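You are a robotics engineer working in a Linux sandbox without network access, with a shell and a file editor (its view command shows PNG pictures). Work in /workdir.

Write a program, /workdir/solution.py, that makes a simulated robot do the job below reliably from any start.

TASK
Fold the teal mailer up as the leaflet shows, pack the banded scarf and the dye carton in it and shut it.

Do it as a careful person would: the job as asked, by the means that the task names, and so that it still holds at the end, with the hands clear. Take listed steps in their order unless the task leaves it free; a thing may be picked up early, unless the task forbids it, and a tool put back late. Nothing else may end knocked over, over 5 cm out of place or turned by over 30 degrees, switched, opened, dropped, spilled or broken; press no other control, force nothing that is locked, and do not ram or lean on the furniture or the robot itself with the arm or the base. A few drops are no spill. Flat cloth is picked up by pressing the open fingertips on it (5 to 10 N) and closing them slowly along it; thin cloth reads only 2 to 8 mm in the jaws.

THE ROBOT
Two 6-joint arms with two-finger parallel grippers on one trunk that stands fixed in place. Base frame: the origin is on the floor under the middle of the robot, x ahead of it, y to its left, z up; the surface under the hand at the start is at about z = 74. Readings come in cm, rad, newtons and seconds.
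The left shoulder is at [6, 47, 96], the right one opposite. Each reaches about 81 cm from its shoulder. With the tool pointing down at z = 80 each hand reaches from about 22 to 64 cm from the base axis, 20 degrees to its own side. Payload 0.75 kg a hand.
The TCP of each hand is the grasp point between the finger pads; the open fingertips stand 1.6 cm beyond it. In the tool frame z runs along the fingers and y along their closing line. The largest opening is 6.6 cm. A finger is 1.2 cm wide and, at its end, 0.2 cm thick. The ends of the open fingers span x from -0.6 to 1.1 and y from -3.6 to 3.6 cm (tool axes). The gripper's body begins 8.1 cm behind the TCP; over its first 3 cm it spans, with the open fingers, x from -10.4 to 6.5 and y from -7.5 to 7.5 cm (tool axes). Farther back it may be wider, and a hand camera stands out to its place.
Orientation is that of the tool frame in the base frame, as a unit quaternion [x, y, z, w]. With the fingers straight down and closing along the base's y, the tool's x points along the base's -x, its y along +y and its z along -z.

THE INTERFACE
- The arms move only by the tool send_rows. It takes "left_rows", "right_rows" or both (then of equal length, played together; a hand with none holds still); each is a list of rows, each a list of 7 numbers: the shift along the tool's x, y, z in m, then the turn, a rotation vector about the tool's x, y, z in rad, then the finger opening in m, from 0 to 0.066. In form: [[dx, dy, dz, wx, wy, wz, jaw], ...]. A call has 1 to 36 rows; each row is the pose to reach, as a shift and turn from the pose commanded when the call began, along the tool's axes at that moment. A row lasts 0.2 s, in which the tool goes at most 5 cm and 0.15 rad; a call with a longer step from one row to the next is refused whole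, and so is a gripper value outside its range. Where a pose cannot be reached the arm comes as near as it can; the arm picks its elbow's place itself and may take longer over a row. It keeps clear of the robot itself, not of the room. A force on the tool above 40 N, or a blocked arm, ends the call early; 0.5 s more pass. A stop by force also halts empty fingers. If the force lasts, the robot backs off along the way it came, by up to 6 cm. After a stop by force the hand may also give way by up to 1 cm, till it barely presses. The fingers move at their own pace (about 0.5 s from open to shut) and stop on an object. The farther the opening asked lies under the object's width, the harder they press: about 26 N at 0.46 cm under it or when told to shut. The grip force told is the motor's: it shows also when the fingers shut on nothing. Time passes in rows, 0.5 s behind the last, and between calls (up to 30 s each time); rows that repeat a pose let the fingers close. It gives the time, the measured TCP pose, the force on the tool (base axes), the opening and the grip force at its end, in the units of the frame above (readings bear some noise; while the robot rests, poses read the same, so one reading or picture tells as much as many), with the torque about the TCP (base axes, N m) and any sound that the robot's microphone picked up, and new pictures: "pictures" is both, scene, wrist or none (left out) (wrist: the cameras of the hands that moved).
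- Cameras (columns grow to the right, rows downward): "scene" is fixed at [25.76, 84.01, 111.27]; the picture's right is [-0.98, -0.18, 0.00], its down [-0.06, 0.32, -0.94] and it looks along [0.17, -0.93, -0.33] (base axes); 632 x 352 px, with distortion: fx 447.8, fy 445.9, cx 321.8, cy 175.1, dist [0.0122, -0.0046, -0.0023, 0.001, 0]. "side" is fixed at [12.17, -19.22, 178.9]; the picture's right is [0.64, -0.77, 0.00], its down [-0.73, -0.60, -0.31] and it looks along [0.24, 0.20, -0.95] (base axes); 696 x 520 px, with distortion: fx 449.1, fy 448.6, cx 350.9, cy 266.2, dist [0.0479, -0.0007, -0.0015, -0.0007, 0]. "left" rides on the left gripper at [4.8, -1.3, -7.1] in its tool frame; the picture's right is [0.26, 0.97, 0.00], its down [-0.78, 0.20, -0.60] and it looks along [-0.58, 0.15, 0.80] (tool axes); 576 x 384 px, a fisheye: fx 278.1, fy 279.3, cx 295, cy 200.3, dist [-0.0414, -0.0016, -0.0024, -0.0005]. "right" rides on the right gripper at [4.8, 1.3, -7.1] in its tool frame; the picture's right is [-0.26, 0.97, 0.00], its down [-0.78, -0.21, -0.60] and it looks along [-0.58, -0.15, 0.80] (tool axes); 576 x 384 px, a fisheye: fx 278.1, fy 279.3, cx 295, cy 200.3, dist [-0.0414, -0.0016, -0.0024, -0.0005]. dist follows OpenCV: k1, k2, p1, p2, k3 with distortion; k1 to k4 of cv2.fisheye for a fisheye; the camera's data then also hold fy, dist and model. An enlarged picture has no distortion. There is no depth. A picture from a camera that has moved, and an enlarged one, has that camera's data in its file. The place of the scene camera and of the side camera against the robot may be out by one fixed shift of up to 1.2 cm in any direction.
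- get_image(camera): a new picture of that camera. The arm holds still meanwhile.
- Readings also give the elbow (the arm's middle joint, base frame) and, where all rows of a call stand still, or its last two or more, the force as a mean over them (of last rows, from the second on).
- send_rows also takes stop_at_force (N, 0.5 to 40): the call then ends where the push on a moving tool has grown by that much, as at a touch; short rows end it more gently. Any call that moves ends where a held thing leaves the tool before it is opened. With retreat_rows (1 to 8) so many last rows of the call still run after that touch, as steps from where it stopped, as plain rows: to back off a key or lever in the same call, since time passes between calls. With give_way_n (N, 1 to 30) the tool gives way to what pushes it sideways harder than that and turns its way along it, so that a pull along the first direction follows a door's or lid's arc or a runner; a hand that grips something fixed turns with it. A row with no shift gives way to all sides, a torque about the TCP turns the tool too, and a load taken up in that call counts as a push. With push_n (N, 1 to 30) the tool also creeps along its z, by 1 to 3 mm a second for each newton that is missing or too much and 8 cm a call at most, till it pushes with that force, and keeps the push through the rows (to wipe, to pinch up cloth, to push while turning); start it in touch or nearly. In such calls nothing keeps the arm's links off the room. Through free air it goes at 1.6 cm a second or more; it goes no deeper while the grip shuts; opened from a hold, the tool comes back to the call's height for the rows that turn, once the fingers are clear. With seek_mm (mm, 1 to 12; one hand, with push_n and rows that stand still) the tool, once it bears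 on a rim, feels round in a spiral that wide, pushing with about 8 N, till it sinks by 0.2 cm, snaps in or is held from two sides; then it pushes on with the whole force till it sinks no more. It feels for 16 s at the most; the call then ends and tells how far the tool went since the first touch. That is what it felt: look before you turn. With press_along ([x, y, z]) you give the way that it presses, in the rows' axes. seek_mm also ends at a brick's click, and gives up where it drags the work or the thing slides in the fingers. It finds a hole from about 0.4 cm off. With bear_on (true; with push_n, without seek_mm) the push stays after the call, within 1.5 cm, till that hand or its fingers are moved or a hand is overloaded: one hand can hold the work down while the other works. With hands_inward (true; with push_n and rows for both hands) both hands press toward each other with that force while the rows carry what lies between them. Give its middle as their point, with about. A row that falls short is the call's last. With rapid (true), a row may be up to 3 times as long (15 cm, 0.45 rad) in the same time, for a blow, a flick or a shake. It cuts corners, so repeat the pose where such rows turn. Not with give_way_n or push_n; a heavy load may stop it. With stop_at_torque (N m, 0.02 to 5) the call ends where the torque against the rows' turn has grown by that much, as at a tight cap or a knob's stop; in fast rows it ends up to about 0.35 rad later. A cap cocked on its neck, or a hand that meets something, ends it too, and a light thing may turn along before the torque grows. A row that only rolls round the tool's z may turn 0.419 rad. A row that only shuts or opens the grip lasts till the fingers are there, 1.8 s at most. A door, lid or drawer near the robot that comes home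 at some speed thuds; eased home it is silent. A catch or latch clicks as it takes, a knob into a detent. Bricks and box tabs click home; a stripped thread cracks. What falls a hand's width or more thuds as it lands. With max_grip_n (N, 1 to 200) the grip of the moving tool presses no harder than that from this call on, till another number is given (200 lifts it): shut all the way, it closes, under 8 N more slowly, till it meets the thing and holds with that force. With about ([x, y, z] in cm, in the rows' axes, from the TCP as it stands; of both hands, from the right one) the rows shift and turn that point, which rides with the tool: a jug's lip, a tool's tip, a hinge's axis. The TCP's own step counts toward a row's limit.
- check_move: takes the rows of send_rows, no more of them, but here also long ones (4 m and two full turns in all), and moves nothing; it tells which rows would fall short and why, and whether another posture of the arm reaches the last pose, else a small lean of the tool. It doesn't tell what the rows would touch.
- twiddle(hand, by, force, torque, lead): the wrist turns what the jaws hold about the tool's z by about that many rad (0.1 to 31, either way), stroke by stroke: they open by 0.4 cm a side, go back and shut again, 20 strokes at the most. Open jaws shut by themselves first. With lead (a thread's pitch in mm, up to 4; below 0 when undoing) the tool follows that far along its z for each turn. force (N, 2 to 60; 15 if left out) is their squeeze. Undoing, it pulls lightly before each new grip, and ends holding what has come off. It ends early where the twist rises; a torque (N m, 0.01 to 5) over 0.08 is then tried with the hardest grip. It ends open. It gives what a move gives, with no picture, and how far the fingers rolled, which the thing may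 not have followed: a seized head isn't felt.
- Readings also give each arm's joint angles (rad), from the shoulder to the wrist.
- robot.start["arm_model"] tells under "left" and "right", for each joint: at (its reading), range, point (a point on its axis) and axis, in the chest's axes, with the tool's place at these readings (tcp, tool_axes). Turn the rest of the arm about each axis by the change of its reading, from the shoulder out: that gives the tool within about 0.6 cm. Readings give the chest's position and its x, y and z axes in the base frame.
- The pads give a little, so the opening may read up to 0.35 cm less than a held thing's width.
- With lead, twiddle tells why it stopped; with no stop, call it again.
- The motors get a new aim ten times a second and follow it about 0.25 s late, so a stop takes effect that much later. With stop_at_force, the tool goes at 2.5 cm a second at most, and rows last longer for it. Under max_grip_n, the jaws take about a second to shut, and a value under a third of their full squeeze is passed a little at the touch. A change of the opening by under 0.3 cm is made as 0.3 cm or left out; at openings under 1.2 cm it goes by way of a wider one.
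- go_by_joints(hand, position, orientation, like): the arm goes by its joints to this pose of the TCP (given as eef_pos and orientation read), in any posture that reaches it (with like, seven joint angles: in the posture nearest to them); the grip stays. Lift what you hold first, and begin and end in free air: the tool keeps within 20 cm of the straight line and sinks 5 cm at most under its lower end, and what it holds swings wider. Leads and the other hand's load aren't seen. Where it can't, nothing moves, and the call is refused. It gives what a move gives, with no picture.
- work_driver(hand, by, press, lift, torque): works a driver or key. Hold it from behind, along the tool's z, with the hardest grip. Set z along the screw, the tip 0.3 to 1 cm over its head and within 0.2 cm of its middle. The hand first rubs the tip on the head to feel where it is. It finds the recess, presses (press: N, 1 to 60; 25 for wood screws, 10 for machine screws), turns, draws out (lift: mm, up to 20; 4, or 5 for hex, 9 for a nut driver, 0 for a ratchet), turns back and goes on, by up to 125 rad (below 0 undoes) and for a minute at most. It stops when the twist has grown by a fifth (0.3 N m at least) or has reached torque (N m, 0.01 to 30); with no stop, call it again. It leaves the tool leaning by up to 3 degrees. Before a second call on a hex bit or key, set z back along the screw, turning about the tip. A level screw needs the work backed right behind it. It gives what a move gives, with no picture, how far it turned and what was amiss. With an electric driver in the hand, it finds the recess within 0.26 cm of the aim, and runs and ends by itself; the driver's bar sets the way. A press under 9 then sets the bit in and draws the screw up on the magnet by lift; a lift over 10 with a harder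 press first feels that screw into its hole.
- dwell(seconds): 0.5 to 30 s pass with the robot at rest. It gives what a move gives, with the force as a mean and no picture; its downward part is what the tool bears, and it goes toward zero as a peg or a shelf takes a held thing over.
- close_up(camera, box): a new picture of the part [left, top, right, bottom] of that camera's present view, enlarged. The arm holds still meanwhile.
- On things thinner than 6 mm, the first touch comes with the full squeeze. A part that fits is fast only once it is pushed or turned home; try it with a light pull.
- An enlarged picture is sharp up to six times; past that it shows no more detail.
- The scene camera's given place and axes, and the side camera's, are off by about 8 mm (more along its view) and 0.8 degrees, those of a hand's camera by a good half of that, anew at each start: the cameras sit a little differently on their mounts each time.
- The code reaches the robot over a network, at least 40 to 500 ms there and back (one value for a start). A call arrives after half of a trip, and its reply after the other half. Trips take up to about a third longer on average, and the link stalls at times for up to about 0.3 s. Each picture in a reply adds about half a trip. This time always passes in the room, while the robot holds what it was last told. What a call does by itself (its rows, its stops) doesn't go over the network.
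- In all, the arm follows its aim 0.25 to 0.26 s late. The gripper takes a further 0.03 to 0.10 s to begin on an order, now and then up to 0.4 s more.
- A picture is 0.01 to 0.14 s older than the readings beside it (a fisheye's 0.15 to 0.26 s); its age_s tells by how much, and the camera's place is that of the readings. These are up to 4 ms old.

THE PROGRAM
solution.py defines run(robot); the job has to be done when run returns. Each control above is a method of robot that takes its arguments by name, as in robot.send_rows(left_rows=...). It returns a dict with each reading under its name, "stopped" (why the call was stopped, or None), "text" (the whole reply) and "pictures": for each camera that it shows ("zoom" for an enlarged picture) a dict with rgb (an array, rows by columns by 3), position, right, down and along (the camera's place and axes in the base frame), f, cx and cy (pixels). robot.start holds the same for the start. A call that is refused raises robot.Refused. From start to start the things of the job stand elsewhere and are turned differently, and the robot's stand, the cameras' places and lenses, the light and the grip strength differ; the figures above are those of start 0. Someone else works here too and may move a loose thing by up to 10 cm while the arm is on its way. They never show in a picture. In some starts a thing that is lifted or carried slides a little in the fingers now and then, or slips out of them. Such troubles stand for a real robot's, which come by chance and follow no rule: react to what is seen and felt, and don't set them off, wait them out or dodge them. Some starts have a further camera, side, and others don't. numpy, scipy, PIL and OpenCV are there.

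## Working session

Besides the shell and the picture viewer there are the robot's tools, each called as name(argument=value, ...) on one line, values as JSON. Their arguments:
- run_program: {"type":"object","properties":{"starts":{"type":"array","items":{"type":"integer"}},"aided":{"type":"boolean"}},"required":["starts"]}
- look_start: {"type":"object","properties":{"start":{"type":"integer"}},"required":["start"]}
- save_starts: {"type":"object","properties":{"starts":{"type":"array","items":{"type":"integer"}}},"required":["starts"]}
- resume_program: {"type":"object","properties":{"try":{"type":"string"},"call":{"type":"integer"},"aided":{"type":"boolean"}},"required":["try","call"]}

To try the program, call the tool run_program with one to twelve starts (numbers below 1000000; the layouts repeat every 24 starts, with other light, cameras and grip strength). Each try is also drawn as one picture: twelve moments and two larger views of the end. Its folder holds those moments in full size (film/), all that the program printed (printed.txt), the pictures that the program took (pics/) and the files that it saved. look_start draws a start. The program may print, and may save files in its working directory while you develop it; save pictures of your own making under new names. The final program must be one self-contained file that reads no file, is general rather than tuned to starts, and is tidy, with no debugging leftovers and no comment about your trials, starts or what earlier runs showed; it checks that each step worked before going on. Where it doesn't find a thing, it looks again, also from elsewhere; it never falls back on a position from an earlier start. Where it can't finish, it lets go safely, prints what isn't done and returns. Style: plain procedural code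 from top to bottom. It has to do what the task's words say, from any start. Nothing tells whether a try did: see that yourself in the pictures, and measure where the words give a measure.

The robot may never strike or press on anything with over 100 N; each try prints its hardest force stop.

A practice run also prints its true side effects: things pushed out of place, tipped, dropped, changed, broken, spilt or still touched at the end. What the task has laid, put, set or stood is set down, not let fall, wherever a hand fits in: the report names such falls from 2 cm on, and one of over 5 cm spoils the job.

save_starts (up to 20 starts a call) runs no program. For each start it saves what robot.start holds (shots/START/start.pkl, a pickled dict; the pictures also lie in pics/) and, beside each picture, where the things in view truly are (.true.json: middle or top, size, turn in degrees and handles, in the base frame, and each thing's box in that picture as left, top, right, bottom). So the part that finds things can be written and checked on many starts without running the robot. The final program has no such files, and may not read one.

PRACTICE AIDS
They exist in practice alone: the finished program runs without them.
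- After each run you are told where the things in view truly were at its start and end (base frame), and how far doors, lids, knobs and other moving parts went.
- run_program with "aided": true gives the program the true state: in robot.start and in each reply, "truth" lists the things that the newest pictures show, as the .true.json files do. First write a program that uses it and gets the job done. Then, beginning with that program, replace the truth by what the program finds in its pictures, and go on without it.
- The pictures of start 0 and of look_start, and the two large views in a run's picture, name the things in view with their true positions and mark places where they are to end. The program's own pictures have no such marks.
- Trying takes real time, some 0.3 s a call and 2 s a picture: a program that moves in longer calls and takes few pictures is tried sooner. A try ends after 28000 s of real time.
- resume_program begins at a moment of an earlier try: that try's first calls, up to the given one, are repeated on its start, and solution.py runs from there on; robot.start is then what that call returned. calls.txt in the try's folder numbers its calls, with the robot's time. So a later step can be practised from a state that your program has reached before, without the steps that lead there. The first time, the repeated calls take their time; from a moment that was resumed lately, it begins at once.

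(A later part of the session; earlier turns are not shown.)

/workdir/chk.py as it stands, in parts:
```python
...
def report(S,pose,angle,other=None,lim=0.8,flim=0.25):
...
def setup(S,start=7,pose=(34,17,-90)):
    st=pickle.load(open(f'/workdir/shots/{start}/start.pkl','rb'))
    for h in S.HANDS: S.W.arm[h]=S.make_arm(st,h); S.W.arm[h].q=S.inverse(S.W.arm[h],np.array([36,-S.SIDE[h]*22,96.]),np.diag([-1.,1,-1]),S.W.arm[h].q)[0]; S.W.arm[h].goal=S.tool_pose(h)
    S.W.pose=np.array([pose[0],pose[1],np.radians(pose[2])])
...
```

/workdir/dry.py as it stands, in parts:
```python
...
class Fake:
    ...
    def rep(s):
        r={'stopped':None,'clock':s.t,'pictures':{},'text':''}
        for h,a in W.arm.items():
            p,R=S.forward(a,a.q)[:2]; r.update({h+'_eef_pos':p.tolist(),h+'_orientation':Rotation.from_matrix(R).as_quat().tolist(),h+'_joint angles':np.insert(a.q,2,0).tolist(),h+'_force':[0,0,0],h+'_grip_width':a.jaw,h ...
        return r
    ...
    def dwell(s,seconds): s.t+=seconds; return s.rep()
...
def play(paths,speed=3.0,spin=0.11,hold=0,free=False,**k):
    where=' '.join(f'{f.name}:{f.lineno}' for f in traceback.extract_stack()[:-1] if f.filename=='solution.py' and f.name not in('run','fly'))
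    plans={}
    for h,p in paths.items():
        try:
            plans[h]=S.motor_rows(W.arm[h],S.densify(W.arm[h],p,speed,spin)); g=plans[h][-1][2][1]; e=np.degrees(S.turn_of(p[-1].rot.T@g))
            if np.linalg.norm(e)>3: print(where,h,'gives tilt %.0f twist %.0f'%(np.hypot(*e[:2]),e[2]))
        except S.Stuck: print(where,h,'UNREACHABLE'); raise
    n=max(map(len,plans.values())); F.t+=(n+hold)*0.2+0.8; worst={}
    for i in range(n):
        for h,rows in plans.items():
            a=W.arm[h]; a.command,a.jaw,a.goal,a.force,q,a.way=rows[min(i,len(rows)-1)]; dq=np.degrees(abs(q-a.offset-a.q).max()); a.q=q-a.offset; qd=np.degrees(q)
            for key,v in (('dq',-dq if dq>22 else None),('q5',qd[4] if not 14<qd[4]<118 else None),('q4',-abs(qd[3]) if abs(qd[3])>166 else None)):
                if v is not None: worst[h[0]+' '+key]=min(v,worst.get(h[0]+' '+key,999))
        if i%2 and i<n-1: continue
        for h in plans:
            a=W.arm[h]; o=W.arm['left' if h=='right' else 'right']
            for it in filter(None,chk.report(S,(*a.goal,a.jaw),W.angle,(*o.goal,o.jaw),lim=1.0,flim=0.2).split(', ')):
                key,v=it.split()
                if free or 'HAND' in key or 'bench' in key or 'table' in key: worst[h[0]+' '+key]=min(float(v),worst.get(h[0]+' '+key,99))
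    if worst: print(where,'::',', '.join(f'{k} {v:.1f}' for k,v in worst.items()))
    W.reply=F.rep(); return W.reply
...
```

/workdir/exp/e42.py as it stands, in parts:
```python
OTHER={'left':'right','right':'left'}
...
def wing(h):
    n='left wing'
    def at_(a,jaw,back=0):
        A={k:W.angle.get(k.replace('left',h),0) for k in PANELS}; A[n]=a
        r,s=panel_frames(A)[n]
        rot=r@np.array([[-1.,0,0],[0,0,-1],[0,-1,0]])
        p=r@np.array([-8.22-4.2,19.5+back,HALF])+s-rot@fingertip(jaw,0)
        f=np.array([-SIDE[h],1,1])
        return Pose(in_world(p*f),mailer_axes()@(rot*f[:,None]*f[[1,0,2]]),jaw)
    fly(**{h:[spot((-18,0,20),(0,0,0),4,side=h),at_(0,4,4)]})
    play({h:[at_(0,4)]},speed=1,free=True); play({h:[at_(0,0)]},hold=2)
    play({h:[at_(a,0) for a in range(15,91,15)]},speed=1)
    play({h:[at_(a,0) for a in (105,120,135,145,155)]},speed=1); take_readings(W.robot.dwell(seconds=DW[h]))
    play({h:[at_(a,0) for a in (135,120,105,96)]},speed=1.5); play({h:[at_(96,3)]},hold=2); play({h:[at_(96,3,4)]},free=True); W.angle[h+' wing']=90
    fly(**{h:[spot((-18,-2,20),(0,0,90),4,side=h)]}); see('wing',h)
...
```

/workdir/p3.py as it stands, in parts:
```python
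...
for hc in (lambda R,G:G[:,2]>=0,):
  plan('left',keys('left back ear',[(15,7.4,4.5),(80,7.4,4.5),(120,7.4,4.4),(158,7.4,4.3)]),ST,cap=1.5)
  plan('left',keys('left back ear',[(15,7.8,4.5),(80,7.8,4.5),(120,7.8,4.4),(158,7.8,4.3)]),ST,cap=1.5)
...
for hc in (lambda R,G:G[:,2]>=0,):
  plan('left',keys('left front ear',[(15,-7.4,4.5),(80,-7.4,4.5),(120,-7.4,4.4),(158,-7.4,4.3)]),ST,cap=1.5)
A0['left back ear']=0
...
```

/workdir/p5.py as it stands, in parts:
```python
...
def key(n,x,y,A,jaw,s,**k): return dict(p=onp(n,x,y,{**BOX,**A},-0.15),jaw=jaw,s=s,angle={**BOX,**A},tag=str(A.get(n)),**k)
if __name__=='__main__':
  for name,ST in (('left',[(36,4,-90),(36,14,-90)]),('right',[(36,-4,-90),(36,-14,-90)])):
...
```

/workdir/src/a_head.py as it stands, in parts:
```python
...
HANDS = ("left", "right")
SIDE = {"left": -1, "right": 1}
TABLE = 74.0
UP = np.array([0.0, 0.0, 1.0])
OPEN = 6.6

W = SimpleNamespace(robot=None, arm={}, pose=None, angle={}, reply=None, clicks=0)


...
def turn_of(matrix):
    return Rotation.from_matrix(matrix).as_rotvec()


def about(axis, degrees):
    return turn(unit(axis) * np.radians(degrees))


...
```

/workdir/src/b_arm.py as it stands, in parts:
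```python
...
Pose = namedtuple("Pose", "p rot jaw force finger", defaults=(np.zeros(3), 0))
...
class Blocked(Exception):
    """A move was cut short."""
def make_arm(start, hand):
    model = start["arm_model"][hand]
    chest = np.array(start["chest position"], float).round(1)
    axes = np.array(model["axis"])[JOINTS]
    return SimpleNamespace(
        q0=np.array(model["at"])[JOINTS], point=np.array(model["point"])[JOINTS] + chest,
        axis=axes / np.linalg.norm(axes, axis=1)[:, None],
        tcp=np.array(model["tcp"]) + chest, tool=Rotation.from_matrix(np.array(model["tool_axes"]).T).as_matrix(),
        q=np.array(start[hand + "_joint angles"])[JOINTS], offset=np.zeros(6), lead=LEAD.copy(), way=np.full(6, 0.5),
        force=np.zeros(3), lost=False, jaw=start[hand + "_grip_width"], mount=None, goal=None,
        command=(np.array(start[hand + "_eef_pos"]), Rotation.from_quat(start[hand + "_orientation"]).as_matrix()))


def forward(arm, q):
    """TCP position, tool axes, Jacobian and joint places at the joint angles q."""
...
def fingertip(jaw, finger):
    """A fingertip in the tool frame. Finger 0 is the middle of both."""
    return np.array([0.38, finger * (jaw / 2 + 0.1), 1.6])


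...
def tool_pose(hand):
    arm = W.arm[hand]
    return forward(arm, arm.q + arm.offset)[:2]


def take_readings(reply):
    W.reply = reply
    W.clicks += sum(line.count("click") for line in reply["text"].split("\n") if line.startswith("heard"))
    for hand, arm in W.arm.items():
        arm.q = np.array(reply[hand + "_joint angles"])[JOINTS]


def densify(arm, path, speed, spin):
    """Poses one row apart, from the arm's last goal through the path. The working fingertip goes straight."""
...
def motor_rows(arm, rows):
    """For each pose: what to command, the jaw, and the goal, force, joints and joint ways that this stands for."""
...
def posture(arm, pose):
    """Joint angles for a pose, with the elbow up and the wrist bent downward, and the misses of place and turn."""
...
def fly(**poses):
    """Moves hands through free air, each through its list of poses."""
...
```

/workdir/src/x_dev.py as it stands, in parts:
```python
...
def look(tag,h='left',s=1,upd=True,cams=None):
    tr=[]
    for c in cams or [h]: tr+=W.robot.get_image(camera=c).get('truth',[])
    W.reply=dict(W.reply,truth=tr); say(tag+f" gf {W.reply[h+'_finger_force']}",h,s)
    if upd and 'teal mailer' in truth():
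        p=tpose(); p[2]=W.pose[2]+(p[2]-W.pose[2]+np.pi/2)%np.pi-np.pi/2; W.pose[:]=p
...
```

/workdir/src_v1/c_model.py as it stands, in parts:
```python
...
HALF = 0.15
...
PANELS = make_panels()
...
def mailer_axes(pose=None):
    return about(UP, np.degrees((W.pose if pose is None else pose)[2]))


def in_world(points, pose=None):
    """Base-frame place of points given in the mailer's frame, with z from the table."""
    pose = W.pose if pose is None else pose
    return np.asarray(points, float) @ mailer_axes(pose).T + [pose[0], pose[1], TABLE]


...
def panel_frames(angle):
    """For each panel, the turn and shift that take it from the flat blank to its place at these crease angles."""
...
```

```bash
cd /workdir; cp -r src src_v2; cat > src/f_fold.py <<'E'
# ---------------------------------------------------------------- poses in the mailer's frame
# Every pose is written for the left hand and the mailer's left side. The right hand takes its mirror image.

def leaning(azimuth, tilt, housing):
    """Tool axes: the fingers point toward azimuth, tilted from straight down; the housing faces its own azimuth."""
    a = np.radians(azimuth)
    return about([np.sin(a), -np.cos(a), 0], tilt) @ about(UP, housing) @ np.diag([-1.0, 1, -1])


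def spot(hand, point, lean, jaw, finger=0, force=(0, 0, 0)):
    """The pose with a fingertip (finger 0: the middle of both) at point. The lean may also be given as tool axes."""
    rot = lean if np.ndim(lean) == 2 else leaning(*lean)
    p = np.asarray(point, float) - rot @ fingertip(jaw, finger)
    flip, axes = np.array([-SIDE[hand], 1, 1]), mailer_axes()
    return Pose(in_world(p * flip), axes @ (rot * flip[:, None] * flip[[1, 0, 2]]), jaw, axes @ (np.array(force) * flip),
                finger * flip[0])


def flap_frame(hand, name, angle):
    """A panel's turn and shift when it is folded to angle; a dict gives the angles of several creases."""
    angles = {key: W.angle[key.replace("left", hand)] for key in PANELS}
    return panel_frames({**angles, **(angle if isinstance(angle, dict) else {name: angle})})[name]


def flap_point(hand, name, angle, along, radius, gap=0.1):
    """The point that lies radius from a flap's crease and gap off its outer face."""
    _, point, direction, _ = PANELS[name]
    rot, shift = flap_frame(hand, name, angle)
    return rot @ ([*point, -gap] + radius * np.cross(UP, [*direction, 0]) + along * np.abs([*direction, 0])) + shift


def on_flap(hand, name, angle, along, radius, lean, jaw, finger=0, push=0, bear=0, gap=0.1):
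    """A fingertip on the outer face of a flap: it pushes the flap on, and bears toward its crease."""
    force = flap_frame(hand, name, angle)[0] @ (push * UP - bear * np.cross(UP, [*PANELS[name][2], 0]))
    return spot(hand, flap_point(hand, name, angle, along, radius, gap), lean, jaw, finger, force)


def shifted(pose, shift):
    return pose._replace(p=pose.p + shift)


def present(hand, jaw=None):
    arm = W.arm[hand]
    return Pose(*arm.goal, arm.jaw if jaw is None else jaw)


def home(hand):
    """Beside the mailer and above it, with the camera on it."""
    return spot(hand, (-18, -1, 18), (0, 8, 0), OPEN)


def go(hand, *poses, **options):
    play({hand: poses}, **options)


def wait(seconds):
    take_readings(W.robot.dwell(seconds=seconds))


# ---------------------------------------------------------------- holding the mailer still

def hold(hand, place, lean, jaw=0.0, force=10, height=0.4, way=()):
    """Presses the mailer on the table with the fingertips."""
    def at(z, down=0):
        return spot(hand, (*place, height + z), lean, jaw, force=(0, 0, -down))
    fly(**{hand: [*way, at(9), at(2)]})
    go(hand, at(0.5), speed=0.7, free=True)
    go(hand, at(0), at(0, force), speed=0.4)


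def hold_side_flap(hand):
    hold(hand, (-18, 0), (-30, 27, 150), OPEN, 9)


def hold_side_wall(hand):
    hold(hand, (-9.1, -1.6), (0, 50, 180), 5.0, 6, 7.0, [spot(hand, (-19, -2, 17), (0, 30, 150), 5.0)])


def let_go(hand, height=9):
    go(hand, present(hand), shifted(present(hand), UP), speed=1)
    go(hand, shifted(present(hand), (height - 1) * UP), free=True)


def at_front_wall(hand, x, y, z, jaw, down=0):
    return spot(hand, (x, y, z), (0, 32, 180), jaw, force=(0, 0, -down))


def pinch_front_wall(hand):
    fly(**{hand: [at_front_wall(hand, -15, -6, 16, 3.5), at_front_wall(hand, -5.5, -5.8, 8.5, 3.5)]})
    go(hand, at_front_wall(hand, -3.6, -5.65, 4, 3.5), speed=1, free=True)
    go(hand, at_front_wall(hand, -3.6, -5.65, 4, 0), speed=0.1, hold=3)
    go(hand, at_front_wall(hand, -3.6, -5.65, 4, 0, 5), speed=0.5)


def free_front_wall(hand):
    go(hand, present(hand), speed=1)
    go(hand, present(hand, 3.5), hold=2)
    go(hand, at_front_wall(hand, -5.5, -5.8, 8.5, 3.5), at_front_wall(hand, -15, -6, 16, 3.5), free=True)


# ---------------------------------------------------------------- front wall, back wall and ears

def lift_edge(hand, name, along, radius, lean, finger):
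    """Sets an open finger on the table beside a flat flap, bears against the flap's edge and lifts it a little."""
    def beside(gap, height, down=0, bear=0):
        pose = on_flap(hand, name, 0, along, radius + gap, lean, 6.0, finger, bear=bear, gap=-height)
        return pose._replace(force=pose.force - down * UP)
    fly(**{hand: [beside(0.7, 8), beside(0.7, 2.5)]})
    for _ in range(4):
        go(hand, beside(0.7, 0.6), speed=0.7, free=True)
        go(hand, beside(0.7, 0, 1), beside(0, 0, 1), beside(0, 0, 1, 6), speed=0.15)
        go(hand, beside(0, 0, 0, 6), on_flap(hand, name, 13, along, radius, lean, 6.0, finger, bear=6, gap=0), speed=0.3)
        if W.reply[hand + "_finger_force"] > 1.2:
            return
        go(hand, beside(0, 2), beside(0.7, 2), speed=1)
    raise Blocked(f"the finger slips off the {name}")


def loosen_ear(wall):
    """Bends the left ear of a flat wall up, so that a finger can get under it."""
    name, lean = f"left {wall} ear", (0, 5, 90)
    y, place, grip = {"back": (8.3, 4.5, (15, 30, 90)), "front": (-8.0, -4.5, (0, 26, 40))}[wall]
    hold("right", (-6.5, place), grip)
    look("left")
    lift_edge("left", name, y, 5.17, lean, 1)
    go("left", *[on_flap("left", name, a, y, 5.17, lean, 6.0, 1, bear=b, gap=0) for a, b in ((22, 5.5), (38, 4))],
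       speed=0.5, hold=8)
    go("left", *[on_flap("left", name, a, y, r, lean, 6.0, 1, gap=0) for a, r in ((38, 5.5), (30, 6.5), (40, 9))], speed=1)
    let_go("right")


def raise_wall(wall):
    """Slides a finger under the loosened ear and on under the wall, and swings the wall up."""
    grip, lean, track, arc = {
        "back": ((60, 37.5, 30), (-15, 57, 75), ((-15.2, 9.5), (-13.5, 9.8), (-9.6, 10.4)),
                 ((10, -8, 5.0, (-12, 56, 68)), (25, -7.3, 5.4, (-8, 62, 60)), (45, -7, 5.6, (-11, 79, 35)),
                  (70, -7, 5.6, (-13, 79, 14)), (85, -7, 5.6, (-14, 76, 7)), (100, -7, 5.6, (-14, 73, 0)))),
        "front": ((0, 30, 30), (-12, 57, 80), ((-15.2, -9.3), (-13.5, -9.5), (-9.6, -10.1)),
                  ((11, -8.3, 4.7, (-12, 59, 85)), (25, -7.6, 4.9, (-12, 65, 88)), (42, -7.3, 5.1, (-8, 70, 92)),
                   (65, -7.3, 5.2, (-2, 70, 95)), (88, -7.3, 5.2, (5, 65, 95))))}[wall]
    hold("right", (-6.5, 0), grip)
    look("left")
    start, y = track[0], track[0][1]
    fly(left=[spot("left", (-18, y, 9), (0, 25, 80), OPEN, 1), spot("left", (-16, y, 1.7), lean, OPEN, 1)])
    go("left", spot("left", (*start, 0.5), lean, OPEN, 1), speed=0.6, free=True)
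    go("left", *[spot("left", (*place, 0.42), lean, OPEN, 1) for place in track[1:]], speed=0.7)
    poses = [on_flap("left", wall, a, x, r, way, OPEN, 1) for a, x, r, way in arc]
    go("left", *poses, speed=1.2, hold=10)
    go("left", *poses[:1:-1], on_flap("left", wall, 36, -19, 5.6, arc[2][3], OPEN, 1), speed=1.5)
    fly(left=[spot("left", (-20, y / 2, 13), (0, 45, 50), OPEN)])
    let_go("right", 12)


def crease_front_wall():
    """Folds the half-raised front wall far inward and holds it there, so that it springs back to upright."""
    def at_edge(angle, tilt, push=1):
        pose = on_flap("left", "front", angle, -2.6, 6.2, (90, tilt, 0), 6.0, -1, push)
        return shifted(pose, 1.3 * pose.rot[:, 2])

    def on_face(angle, radius, push=0, bear=0):
        return on_flap("left", "front", angle, -2.6, radius, (90, 20, 0), 6.0, -1, push, bear)
    hold_side_flap("right")
    look("left")
    angle = W.angle["front"]
    before = shifted(at_edge(angle, 9, 0), -0.9 * mailer_axes()[:, 1])
    fly(left=[shifted(before, 6 * UP), before])
    go("left", *[at_edge(a, t) for a, t in ((angle, 9), (55, 15), (70, 20)) if a >= angle],
       *[on_face(*k) for k in ((85, 5.0, 2, 0), (105, 5.0, 2, 1), (125, 5.1, 3, 2), (140, 5.2, 3, 1), (150, 5.2, 3, 1))],
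       speed=0.8)
    wait(SETTING)
    go("left", *[on_face(a, 5.3) for a in (145, 130, 110, 90, 78)], spot("left", (-2.6, -8, 11), (90, 20, 0), 6.0, -1), speed=1.5)
    let_go("right")


def behind_back_wall(hand, angle, x, push=0, bear=0):
    lean = [np.interp(angle, (45, 70, 90, 110, 150), k) for k in ((-10, -25, -40, -60, -68), (68, 76, 70, 60, 58),
                                                                  (48, 5, -28, -58, -62))]
    return on_flap(hand, "back", angle, x, 5.4, lean, OPEN, 1, push, bear)


def crease_back_wall():
    """Folds the half-raised back wall far inward and holds it there, so that it springs back to upright."""
    hold_side_flap("right")
    look("left")
    angle = min(W.angle["back"], 75) - 8
    fly(left=[spot("left", (-20, 3, 13), (0, 45, 35), OPEN), behind_back_wall("left", angle, -19)])
    go("left", behind_back_wall("left", angle, -7.3), speed=2)
    go("left", *[behind_back_wall("left", a, -7.3, push, bear)
                 for a, push, bear in ((70, 1, 0), (90, 1, 1), (110, 2, 2), (130, 2, 2), (150, 3, 1))], speed=1)
    wait(SETTING)
    go("left", *[behind_back_wall("left", a, -7.3) for a in (150, 130, 110, 90, 70)], behind_back_wall("left", 70, -19),
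       speed=1.5)
    fly(left=[spot("left", (-20, 3, 13), (0, 45, 10), OPEN)])
    let_go("right")


def fold_ear(hand, wall):
    """Pushes an ear of a raised wall far inward and holds it there, so that it springs back to square."""
    name, y = f"left {wall} ear", {"back": 7.6, "front": -7.6}[wall]
    leans = {"back": ((5, 50, 90), (8, 51, 95), (14, 54, 105)), "front": ((0, 45, 110), (0, 45, 110), (-14, 52, 120))}[wall]

    def at(angle, radius=None, push=0, upright=None):
        lean = [np.interp(angle, (45, 80, 163), k) for k in zip(*leans)]
        angles = {name: angle, wall: upright or min(W.angle[wall], 88)}
        return on_flap(hand, name, angles, y, radius or np.interp(angle, (0, 145), (4.55, 4.3)), lean, 0, push=push, gap=0.2)
    hold_side_flap(OTHER[hand])
    look(hand)
    start = min(W.angle[f"{hand} {wall} ear"], 40)
    fly(**{hand: [spot(hand, (-18, y * 0.6, 9), leans[0], 0), shifted(at(start - 14, 7.5), 1.5 * UP), at(start - 14, 7.5)]})
    go(hand, at(start - 25), speed=1, free=True)
    go(hand, *[at(a, push=1) for a in (start + 15, 55, 80)], *[at(a, push=1, upright=88) for a in (120, 145, 163)], speed=1)
    wait(SETTING)
    go(hand, *[at(a, upright=90) for a in (145, 120, 80)], spot(hand, (-13, y * 0.2, 5), leans[0], 0),
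       spot(hand, (-17, 0, 11), leans[0], 0), speed=1.5)
    let_go(OTHER[hand])


def straighten_walls():
    """Pushes the back and the front wall upright again after the work on their ears."""
    def behind(angle, x):
        lean = [np.interp(angle, (60, 75, 91), k) for k in ((-15, -20, -25), (70, 72, 72), (30, 15, 0))]
        return on_flap("right", "back", angle, x, 5.0, lean, OPEN, 1)
    hold_side_flap("left")
    look("right")
    if W.angle["back"] < UPRIGHT:
        start = W.angle["back"] - 10
        fly(right=[spot("right", (-20, 5, 11), (0, 50, 50), OPEN, 1), behind(start, -19)])
        go("right", behind(start, -7.3), speed=2, free=True)
        go("right", behind(80, -7.3), behind(92, -7.3), speed=0.7, hold=5)
        go("right", behind(75, -7.3), behind(75, -19), spot("right", (-20, 2, 11), (0, 50, 50), OPEN, 1), speed=1.5)
    if W.angle["front"] < UPRIGHT:
        lean = (18, 45, 110)
        fly(right=[spot("right", (-20, -3, 11), (0, 45, 90), 0), spot("right", (-13, -9.5, 6), lean, 0),
                   spot("right", (-6.5, -9, 4), lean, 0)])
        go("right", on_flap("right", "front", 92, -6.5, 4.0, lean, 0, gap=0.5), speed=0.7, hold=5)
        go("right", spot("right", (-6.5, -8, 4), lean, 0), spot("right", (-15, -8, 11), lean, 0), speed=1.5)
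    let_go("left")


# ---------------------------------------------------------------- the side walls

ROLL_AT = -0.8


def curl(outer, top, inner):
    return {"left outer": outer, "left top": top, "left inner": inner}


def across(tilt):
    """The lean with the jaws across the side wall, tilted outward."""
    return np.degrees(np.arctan2(6, tilt)), np.hypot(6, tilt), -90


def at_flap_end(hand, angles, depth, lean, jaw, finger, bear=0, out=0):
    pose = on_flap(hand, "left inner", curl(*angles), ROLL_AT, 6.0 + out, lean, jaw, finger, bear=bear, gap=0)
    return shifted(pose, -depth * UP)


def loosen_side(hand):
    """Bends the end of a flat side flap up, so that a finger can get under it."""
    lean = (0, 20, -85)
    lift_edge(hand, "left inner", ROLL_AT, 6.0, (0, 5, -85), -1)
    go(hand, *[at_flap_end(hand, (0, top, inner), 0, (0, tilt, -85), 6.0, -1, bear)
               for top, inner, tilt, bear in ((12, 14, 8, 5), (13, 32, 14, 4), (13, 47, 18, 4))], speed=0.5)
    go(hand, at_flap_end(hand, (0, 13, 44), 0, lean, 6.0, -1, out=0.5), at_flap_end(hand, (0, 10, 35), 0, lean, 6.0, -1, out=1.6),
       spot(hand, (-23.3, ROLL_AT, 3), lean, 6.0, -1), speed=1)


def raise_side(hand):
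    """Gets the shut fingers under the loosened side flap, swings it up and lets it spring back half way."""
    lean = (0, 20, -85)

    def under(angles, jaw):
        return on_flap(hand, "left inner", curl(*angles), ROLL_AT, 4.4, lean, jaw, 1)
    go(hand, spot(hand, (-23.3, ROLL_AT, 3), lean, 0, -1), hold=2)
    go(hand, spot(hand, (-22.8, ROLL_AT, 0.6), lean, 0, 1), speed=0.7, free=True)
    go(hand, spot(hand, (-22.1, ROLL_AT, 0.6), lean, 0, 1),
       *[at_flap_end(hand, a, depth, lean, 0, 1) for a, depth in (((2, 8, 30), 2.3), ((20, 8, 33), 2.0), ((45, 8, 33), 1.7))],
       speed=0.6)
    go(hand, under((62, 7, 30), 3), under((82, 7, 30), 5.5), speed=1, hold=3)
    go(hand, under((60, 3, 25), 5.5), *[at_flap_end(hand, a, depth, lean, 5.5, 1)
                                        for a, depth in (((45, 0, 19), 1.5), ((33, 0, 19), 1.0), ((34, 0, 19), 4.0))],
       speed=1.2, free=True)


def roll_side(hand):
    """Pushes the half-raised side flap upright, and breaks its top crease over the ears."""
    lean = (*across(18)[:2], -85)

    def pressing(angles, radius, inward, down, jaw):
        return spot(hand, flap_point(hand, "left inner", curl(*angles), ROLL_AT, radius), lean, jaw, 1, (inward, 0, -down))
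    go(hand, at_flap_end(hand, (45, 3, 24), 4.4, lean, 5.5, 1),
       *[on_flap(hand, "left inner", curl(a, 5, 25), ROLL_AT, 0.6, lean, 5.5, 1) for a in (62, 78, 90)], speed=0.7)
    go(hand, pressing((91, 20, 35), 0.5, 3, 1, 5.5), pressing((91, 55, 30), 0.4, 3, 3, 4), pressing((91, 90, 30), 0.2, 1, 6, 3),
       pressing((91, 90, 30), 0.2, 1, 9, 3), speed=0.3, hold=6)
    go(hand, pressing((91, 90, 35), 0.8, 0, 2, 2.0), pressing((91, 90, 50), 1.4, 0, 2, 1.7), speed=0.3)


def squeeze_side(hand):
    """Goes astride the outer and the inner wall and squeezes them together, so that the tabs come over their slots."""
    def astride(angles, outer, inner):
        a = flap_point(hand, "left outer", curl(*angles), ROLL_AT, outer)
        b = flap_point(hand, "left inner", curl(*angles), ROLL_AT, inner)
        tilt = np.degrees(np.arctan2((b - a)[2], (b - a)[0]))
        return spot(hand, b, across(tilt), min(np.linalg.norm(b - a) - 0.2, OPEN), 1)
    go(hand, astride((90, 88, 45), 3.0, 3.2), astride((90, 88, 55), 2.0, 4.6), speed=0.5)
    go(hand, *[spot(hand, (-9.5 + jaw / 2, ROLL_AT, z), across(0), jaw)
               for z, jaw in ((2.0, 2.6), (2.3, 2.0), (2.5, 1.4), (2.5, 0.8))], speed=0.2, hold=2)
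    go(hand, spot(hand, (-9, ROLL_AT, 1.4), across(0), 0.8, force=(0, 0, -5)), speed=0.3)
    go(hand, spot(hand, (-9, ROLL_AT, 1.6), across(0), 2.5), hold=3)
    go(hand, spot(hand, (-9, ROLL_AT, 8.5), across(0), 2.5), speed=2, free=True)


def press_side(hand):
    """Presses on the side wall's top, so that the tabs click home."""
    go(hand, *[spot(hand, (-8.8, ROLL_AT, z), across(5), 0) for z in (8, 7.3)], speed=0.5, free=True)
    go(hand, *[spot(hand, (-8.8, ROLL_AT, 6.6), across(5), 0, force=(0, 0, -down)) for down in (0, 10)], speed=0.3, hold=3)
    let_go(hand)


def fold_side(hand):
    pinch_front_wall(OTHER[hand])
    look(hand)
    loosen_side(hand)
    raise_side(hand)
    roll_side(hand)
    squeeze_side(hand)
    press_side(hand)
    fly(**{hand: [home(hand)]})
    free_front_wall(OTHER[hand])


# ---------------------------------------------------------------- wings, tuck flap and lid

def fold_wing(hand):
    """Pinches a wing from above, turns it far inward and holds it there, so that it springs back to square."""
    def at(angle, jaw, above=0):
        rot, shift = flap_frame(hand, "left wing", {"left wing": angle, "lid": 90 - W.angle["back"]})
        return spot(hand, rot @ [-12.4, 19.5 + above, HALF] + shift, rot @ [[-1, 0, 0], [0, 0, -1], [0, -1, 0]], jaw)
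    hold_side_wall(OTHER[hand])
    look(hand)
    start = W.angle[hand + " wing"]
    fly(**{hand: [at(start, 5, 4)]})
    go(hand, at(start, 5), speed=1, free=True)
    go(hand, at(start, 0), hold=2)
    go(hand, *[at(a, 0) for a in np.linspace(start, 155, 11)], speed=1)
    wait(2 * SETTING)
    go(hand, *[at(a, 0) for a in (135, 120, 105, 96)], speed=1.5)
    go(hand, at(96, 3), hold=2)
    go(hand, at(96, 3, 4), spot(hand, (-18, -1, 19), (0, 0, 80), 3), free=True)
    let_go(OTHER[hand])


def fold_tuck():
    """Pinches the tuck flap from above and turns it forward."""
    def at(angle, jaw, back=0, lid=0):
        rot = about([1, 0, 0], angle + lid) @ leaning(0, 25, 0)
        point = flap_point("left", "tuck", {"back": 90, "lid": lid, "tuck": angle}, -3, 4.0, -HALF)
        return spot("left", point - back * rot[:, 2], rot, jaw)
    hold_side_wall("right")
    look("left")
    start = W.angle["tuck"]
    fly(left=[spot("left", (-14, 0, 26), (0, 15, 0), 5), at(start, 5, 4)])
    go("left", at(start, 5), speed=1, free=True)
    go("left", at(start, 0), hold=2)
    go("left", *[at(a, 0, 0, -a / 10) for a in np.linspace(start, 100, 6)[1:]], speed=1)
    wait(SETTING)
    go("left", at(80, 0), at(66, 0), speed=1.5)
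    go("left", at(66, 3), hold=2)
    go("left", at(66, 3, 4), free=True)
    fly(left=[spot("left", (-16, -4, 22), (50, 40, 0), OPEN)])
    let_go("right")


def shut_lid():
    """With one finger on the tuck flap and one on the lid, leads the flap in behind the front wall; presses the lid down."""
    def point(name, radius, lid, tuck):
        return flap_point("left", name, {"back": 90, "lid": lid, "tuck": tuck}, -3, radius, 0.05)

    def on_tuck(lid, tuck, tilt, jaw, above=0):
        return spot("left", point("tuck", 3.4, lid, tuck) + above * UP, (90, tilt, 0), jaw, -1)

    def on_lid(lid, tilt, jaw, down=0):
        return spot("left", point("lid", 7.9, lid, 90), (90, tilt, 0), jaw, 1, (0, 0, -down))
    hold_side_wall("right")
    look("left")
    lid, tuck = W.angle["back"] + W.angle["lid"] - 90, W.angle["tuck"]
    fly(left=[spot("left", (-14, -2, 25), (0, 8, 0), 5, -1), on_tuck(lid, tuck, 0, 5, 4)])
    go("left", on_tuck(lid, tuck, 0, 5, 0.6), speed=1, free=True)
    go("left", on_tuck(lid, tuck, 0, 5), on_tuck(lid, max(tuck, 75), 0, 5),
       *[on_tuck(max(lid, k[0]), *k[1:]) for k in ((10, 95, 0, 5), (20, 110, 0, 3.5), (35, 118, 5, 3.6), (50, 118, 18, 3.7),
                                                   (60, 118, 26, 3.8), (70, 116, 30, 4.2))], speed=0.5)
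    go("left", on_lid(73, 25, 5.5), on_lid(80, 15, 6), on_lid(90, 10, 6, 3), on_lid(90, 10, 6, 8), speed=0.4)
    wait(SETTING)
    let_go("left", 8)
    let_go("right")


E
python3 - <<'E'
s=open('/workdir/src/a_head.py').read()
s=s.replace('SIDE = {"left": -1, "right": 1}\n','SIDE = {"left": -1, "right": 1}\nOTHER = {"left": "right", "right": "left"}\n').replace('OPEN = 6.6\n','OPEN = 6.6\nSETTING = 10.0      # seconds for which a fold is held, so that the crease sets\nUPRIGHT = 85.0      # degrees from which a wall counts as upright\n')
open('/workdir/src/a_head.py','w').write(s)
E
cat > feas.py <<'E'
"""dry run of the ops at a stage pose: python3 feas.py x y yaw [c]  (c: clearances)"""
import sys, pickle, numpy as np, types, glob, traceback, chk
from scipy.spatial.transform import Rotation
S=types.ModuleType('S'); exec(compile(''.join(open(f).read() for f in sorted(glob.glob('/workdir/src/[a-w]_*.py'))),'sol','exec'),S.__dict__); W=S.W
S.short=lambda n:''.join(w[0] for w in n.split()) if ' ' in n else n
CLEAR=False; NOTES=[]; T=[0]
def reply():
    r={'stopped':None,'text':''}
    for h,a in W.arm.items(): r.update({h+'_finger_force':3,h+'_grip_width':a.jaw})
    return r
def play(paths,speed=3.0,spin=0.11,hold=0,free=False,**k):
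    where=' '.join(f'{f.name}:{f.lineno}' for f in traceback.extract_stack()[:-1] if f.filename=='sol' and f.name not in('fly','go'))
    plans={}; worst={}
    for h,p in paths.items():
        plans[h]=S.motor_rows(W.arm[h],S.densify(W.arm[h],p,*((speed,spin) if CLEAR else (4,0.25)))); g=plans[h][-1][2][1]; e=np.degrees(S.turn_of(p[-1].rot.T@g))
        if np.hypot(*e[:2])>2: worst[h[0]+' tilt']=np.hypot(*e[:2])
        if abs(e[2])>3: worst[h[0]+' twist']=abs(e[2])
    n=max(map(len,plans.values())); T[0]+=(n+hold)*0.2+0.8
    for i in range(n):
        for h,rows in plans.items():
            a=W.arm[h]; a.command,a.jaw,a.goal,a.force,q,a.way=rows[min(i,len(rows)-1)]; dq=np.degrees(abs(q-a.q).max()); a.q=q
            if dq>(25 if CLEAR else 50): worst[h[0]+' dq']=dq
            if not CLEAR:
                v=np.vstack([b[::9] for b in chk.BODY.values()])@a.goal[1].T+a.goal[0]; b=np.hypot(np.maximum(v[:,0]-18,0),np.maximum(v[:,2]-83,0)).min()
                if b<1.5: worst[h[0]+' bench']=min(b,worst.get(h[0]+' bench',9))
        if not CLEAR or i%2 and i<n-1: continue
        for h in plans:
            a=W.arm[h]; o=W.arm[S.OTHER[h]]
            for it in filter(None,chk.report(S,(*a.goal,a.jaw),W.angle,(*o.goal,o.jaw),lim=1.0,flim=0.2).split(', ')):
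                key,v=it.split()
                if free or 'HAND' in key or 'bench' in key or 'table' in key: worst[h[0]+' '+key]=min(float(v),worst.get(h[0]+' '+key,99))
    if worst: NOTES.append((where,worst))
    W.reply=reply()
S.play=play; S.look=S.wait=lambda *a,**k:None
def sides(h,o,t,i): return {h+' outer':o,h+' top':t,h+' inner':i}
OPS=[('le b',S.loosen_ear,('back',),{'left back ear':14}),('rw b',S.raise_wall,('back',),{'back':52,'left back ear':8}),
 ('le f',S.loosen_ear,('front',),{'left front ear':14}),('rw f',S.raise_wall,('front',),{'front':45,'left front ear':8}),
 ('cf',S.crease_front_wall,(),{'front':88}),('cb',S.crease_back_wall,(),{'back':88}),
 ('lbe',S.fold_ear,('left','back'),{'left back ear':90,'back':78}),('lfe',S.fold_ear,('left','front'),{'left front ear':90,'front':78}),
 ('rbe',S.fold_ear,('right','back'),{'right back ear':90}),('rfe',S.fold_ear,('right','front'),{'right front ear':90}),
 ('str',S.straighten_walls,(),{'back':90,'front':90}),('rs',S.fold_side,('right',),sides('right',90,87,93)),('ls',S.fold_side,('left',),sides('left',90,87,93)),
 ('rwg',S.fold_wing,('right',),{'right wing':90}),('lwg',S.fold_wing,('left',),{'left wing':90}),('tuck',S.fold_tuck,(),{'tuck':56}),('lid',S.shut_lid,(),{'lid':90,'tuck':90})]
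def run(pose,only=None):
    chk.setup(S,7,pose); W.angle=dict.fromkeys(S.PANELS,0.0); out={}
    for name,f,args,after in OPS:
        if not only or name in only:
            NOTES.clear()
            try:
                for h in S.HANDS: a=W.arm[h]; p=S.home(h); a.q=S.posture(a,p)[0]; a.goal=S.tool_pose(h); a.jaw=6.6; a.force=np.zeros(3)
                f(*args); W.angle.update(after); S.fly(**{h:[S.home(h)] for h in S.HANDS})
            except S.Stuck: NOTES.append((' '.join(f'{f.name}:{f.lineno}' for f in traceback.extract_tb(sys.exc_info()[2]) if f.filename=='sol'),{'STUCK':99}))
            out[name]=list(NOTES)
        W.angle.update(after)
    return out
def brief(out):
    o=[]
    for n,notes in out.items():
        w={}
        for _,d in notes:
            for k,v in d.items(): w[k]=(min if 'bench' in k else max)(v,w.get(k,v))
        if w: o.append(n+'['+','.join(f"{k.replace(' ','')}{v:.0f}" for k,v in w.items())+']')
    return ' '.join(o)
if __name__=='__main__':
    CLEAR=True; out=run([float(v) for v in sys.argv[1:4]],sys.argv[4:])
    for n,notes in out.items():
        for where,w in notes: print(n,'|',where,'::',', '.join(f'{k} {v:.1f}' for k,v in w.items()))
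    print('time',round(T[0]))
E
time python3 feas.py 36 9 -90
```

```text
rw b | raise_wall:640 :: l rail/table 0.4
rfe | fold_ear:701 :: r f+/rfe 0.1
str | straighten_walls:724 :: r rail/bench 1.5, r cam/bench 0.7
str | straighten_walls:726 :: r cam/bench 1.2
str | straighten_walls:727 :: r cam/bench 1.8
rs | fold_side:818 squeeze_side:798 :: r HAND 3.7
ls | fold_side:815 loosen_side:756 :: l tilt 2.5, l twist 9.5
ls | fold_side:816 raise_side:766 :: l tilt 3.7, l twist 13.6
ls | fold_side:816 raise_side:767 :: l tilt 4.7, l twist 15.4
ls | fold_side:816 raise_side:772 :: l tilt 3.0, l twist 10.7
ls | fold_side:818 squeeze_side:798 :: l HAND 3.7
rwg | fold_wing:837 :: r tilt 6.4
tuck | fold_tuck:857 :: l dq 32.3
lid | shut_lid:884 :: l HAND 4.0
lid | shut_lid:886 let_go:571 :: l HAND 4.0
lid | shut_lid:886 let_go:572 :: l rail/tuck 0.8
time 698
real	0m20.982s
user	0m21.115s
sys	0m0.168s
```

```bash
cd /workdir; cat > fmap.py <<'E'
import feas,sys
from multiprocessing import Pool
def f(p): return p,feas.brief(feas.run(p,ONLY))
ONLY=sys.argv[2:]
if __name__=='__main__':
    for p,b in Pool(2).imap(f,eval(sys.argv[1])): print(p,b,flush=True)
E
time OMP_NUM_THREADS=1 python3 fmap.py "[(36,y,a) for a in (-80,-90,-100,-110) for y in (5,10,14,18,22)]"
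```

```text
(36, 5, -80) rw f[lbench0] lfe[lbench1] rs[rtwist5] ls[ltwist6,ltilt3]
(36, 10, -80) rw f[lbench0] lfe[lbench1] ls[ltwist11,ltilt5] rwg[rtilt11]
(36, 14, -80) rw f[lbench0] lfe[lbench1] str[rtilt7,rtwist3] ls[ltilt6,ltwist16] rwg[rtilt20,rtwist5]
(36, 18, -80) le b[rtilt5] rw f[lbench0] lfe[lbench1] str[rtilt14,rtwist9] rs[rtilt8,STUCK99] ls[ltwist21,ltilt7] rwg[STUCK99]
(36, 22, -80) le b[STUCK99] le f[rtilt4] rw f[rtilt11,lbench0] lfe[lbench1] rbe[rtilt8] rfe[rtilt5] str[STUCK99] rs[rtilt18,rtwist7] ls[ltilt8,ltwist26] rwg[STUCK99] tuck[ldq59]
(36, 5, -90) str[rbench1] ls[ltwist11,ltilt3]
(36, 10, -90) str[rbench1] ls[ltilt5,ltwist16] rwg[rtilt9]
(36, 14, -90) str[rbench1,rtilt4] ls[ltwist21,ltilt6] rwg[rtilt18,rtwist5] tuck[ldq59]
(36, 18, -90) str[rbench1,rtilt4] rs[rtilt7] ls[rtwist7,ltilt7,ltwist26] rwg[rtilt12,STUCK99] tuck[ldq65]
(36, 22, -90) le b[rtilt10] rw b[rtilt4] rw f[rtilt5] str[rtilt10,rtwist8,rbench1] rs[rtilt17,rtwist7] ls[rtilt2,rtwist13,ltwist30,ltilt7] rwg[STUCK99] tuck[ltilt6,ldq144]
(36, 5, -100) rfe[rbench0] str[rbench0,rtilt3] ls[ltilt4,ltwist16] tuck[ldq73]
(36, 10, -100) rfe[rbench0] str[rbench0,rtilt3] ls[rtilt2,rtwist6,ltwist22,ltilt5] rwg[rtilt6] tuck[ltilt5,ldq113]
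(36, 14, -100) rfe[rbench0] str[rbench0,rtilt5] ls[rtilt4,rtwist11,ltilt5,ltwist26] rwg[rtilt15,rtwist4] tuck[ltilt8,ldq167]
(36, 18, -100) rbe[rtilt3] rfe[rbench0] str[rbench0,rtilt5,rtwist4] rs[rtilt7] ls[rtilt5,rtwist18,ltwist31,ltilt6] rwg[rtilt24,rtwist5] tuck[STUCK99]
(36, 22, -100) le b[rtilt4] rw b[rtilt9] rbe[rtilt4] rfe[rbench0,rtilt2] str[rbench0] rs[rtilt17,rtwist8] ls[rtilt5,rtwist21,ltilt6,ltwist35] rwg[STUCK99] tuck[STUCK99]
(36, 5, -110) rw b[ltilt4] cb[ltilt8,ltwist6] rbe[rtilt7] rfe[rbench0,rtilt6] str[rbench0] ls[rtilt4,rtwist10,ltwist21,ltilt4] rwg[rtwist10] tuck[ltilt40,ltwist16,ldq75]
(36, 10, -110) rw b[ltilt3] cb[ltilt3] rbe[rtilt7] rfe[rbench0,rtilt5] str[rbench0] ls[rtilt3,rtwist8,ltwist26,ltilt4] rwg[rtilt4,rtwist13] lwg[rtilt3] tuck[ltilt41,ltwist16,rtilt3] lid[rtilt3]
(36, 14, -110) rw b[ltilt3] cb[ltilt2] rbe[rtilt7] rfe[rbench0,rtilt18] str[rbench0] ls[rtilt2,rtwist7,ltwist31,ltilt5] rwg[rtilt13,rtwist14] lwg[rtilt3,rdq57] tuck[ltilt41,ltwist16,rtilt3,rdq57] lid[rtilt3,rdq57]
(36, 18, -110) rw b[rtilt2,ltilt3] cb[ltilt2] rbe[rtilt9] rfe[rbench0,rtilt17] str[rtilt3,rbench0,rtwist6] rs[rtilt8] ls[rtwist7,ltilt5,ltwist35] rwg[rtilt22,rtwist15] lwg[rtilt5] tuck[rtilt5,STUCK99] lid[rtilt5]
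(36, 22, -110) rw b[rtilt14,rtwist5,ltilt4] le f[rtilt2] cb[ltilt7,ltwist11] rbe[rtilt12] rfe[rbench0,rtilt18] str[rtilt6,rbench0,rtwist15] rs[rtilt18,rtwist4] ls[rtwist6,ltilt6,ltwist39] rwg[rtilt13,STUCK99] lwg[rtilt6,rtwist7] tuck[rtilt6,STUCK99] lid[rtilt6,rtwist7]
real	0m30.383s
user	0m57.629s
sys	0m0.198s
```

```bash
cd /workdir; cat mos.py; ls shots/0/pics; python3 mos.py 4 0.62 - $(for i in 0 2 4 5 6 8 10 12 13 16 18 21; do echo shots/$i/pics/000_right.png; done)
```

```text
import sys,cv2,numpy as np,glob
# usage: mos.py cols scale crop(x0,y0,x1,y1|-) files...
cols=int(sys.argv[1]); sc=float(sys.argv[2]); crop=sys.argv[3]; F=[f for a in sys.argv[4:] for f in sorted(glob.glob(a))]
ims=[]
for f in F:
    im=cv2.imread(f)
    if crop!='-': x0,y0,x1,y1=map(int,crop.split(',')); im=im[y0:y1,x0:x1]
    im=cv2.resize(im,None,fx=sc,fy=sc,interpolation=cv2.INTER_AREA if sc<1 else cv2.INTER_CUBIC); cv2.putText(im,f.split('/')[-1][:-4],(2,12),0,0.45,(0,255,255),1); ims.append(im)
H=max(i.shape[0] for i in ims); Wd=max(i.shape[1] for i in ims)
ims=[cv2.copyMakeBorder(i,0,H-i.shape[0],0,Wd-i.shape[1],0) for i in ims]; ims+=[ims[0]*0]*(-len(ims)%cols)
cv2.imwrite('/workdir/pics/t.png',np.vstack([np.hstack(ims[k:k+cols]) for k in range(0,len(ims),cols)]))
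000_left.json
000_left.png
000_left.true.json
000_right.json
000_right.png
000_right.true.json
000_scene.json
000_scene.png
000_scene.true.json
000_side.json
000_side.png
000_side.true.json
```

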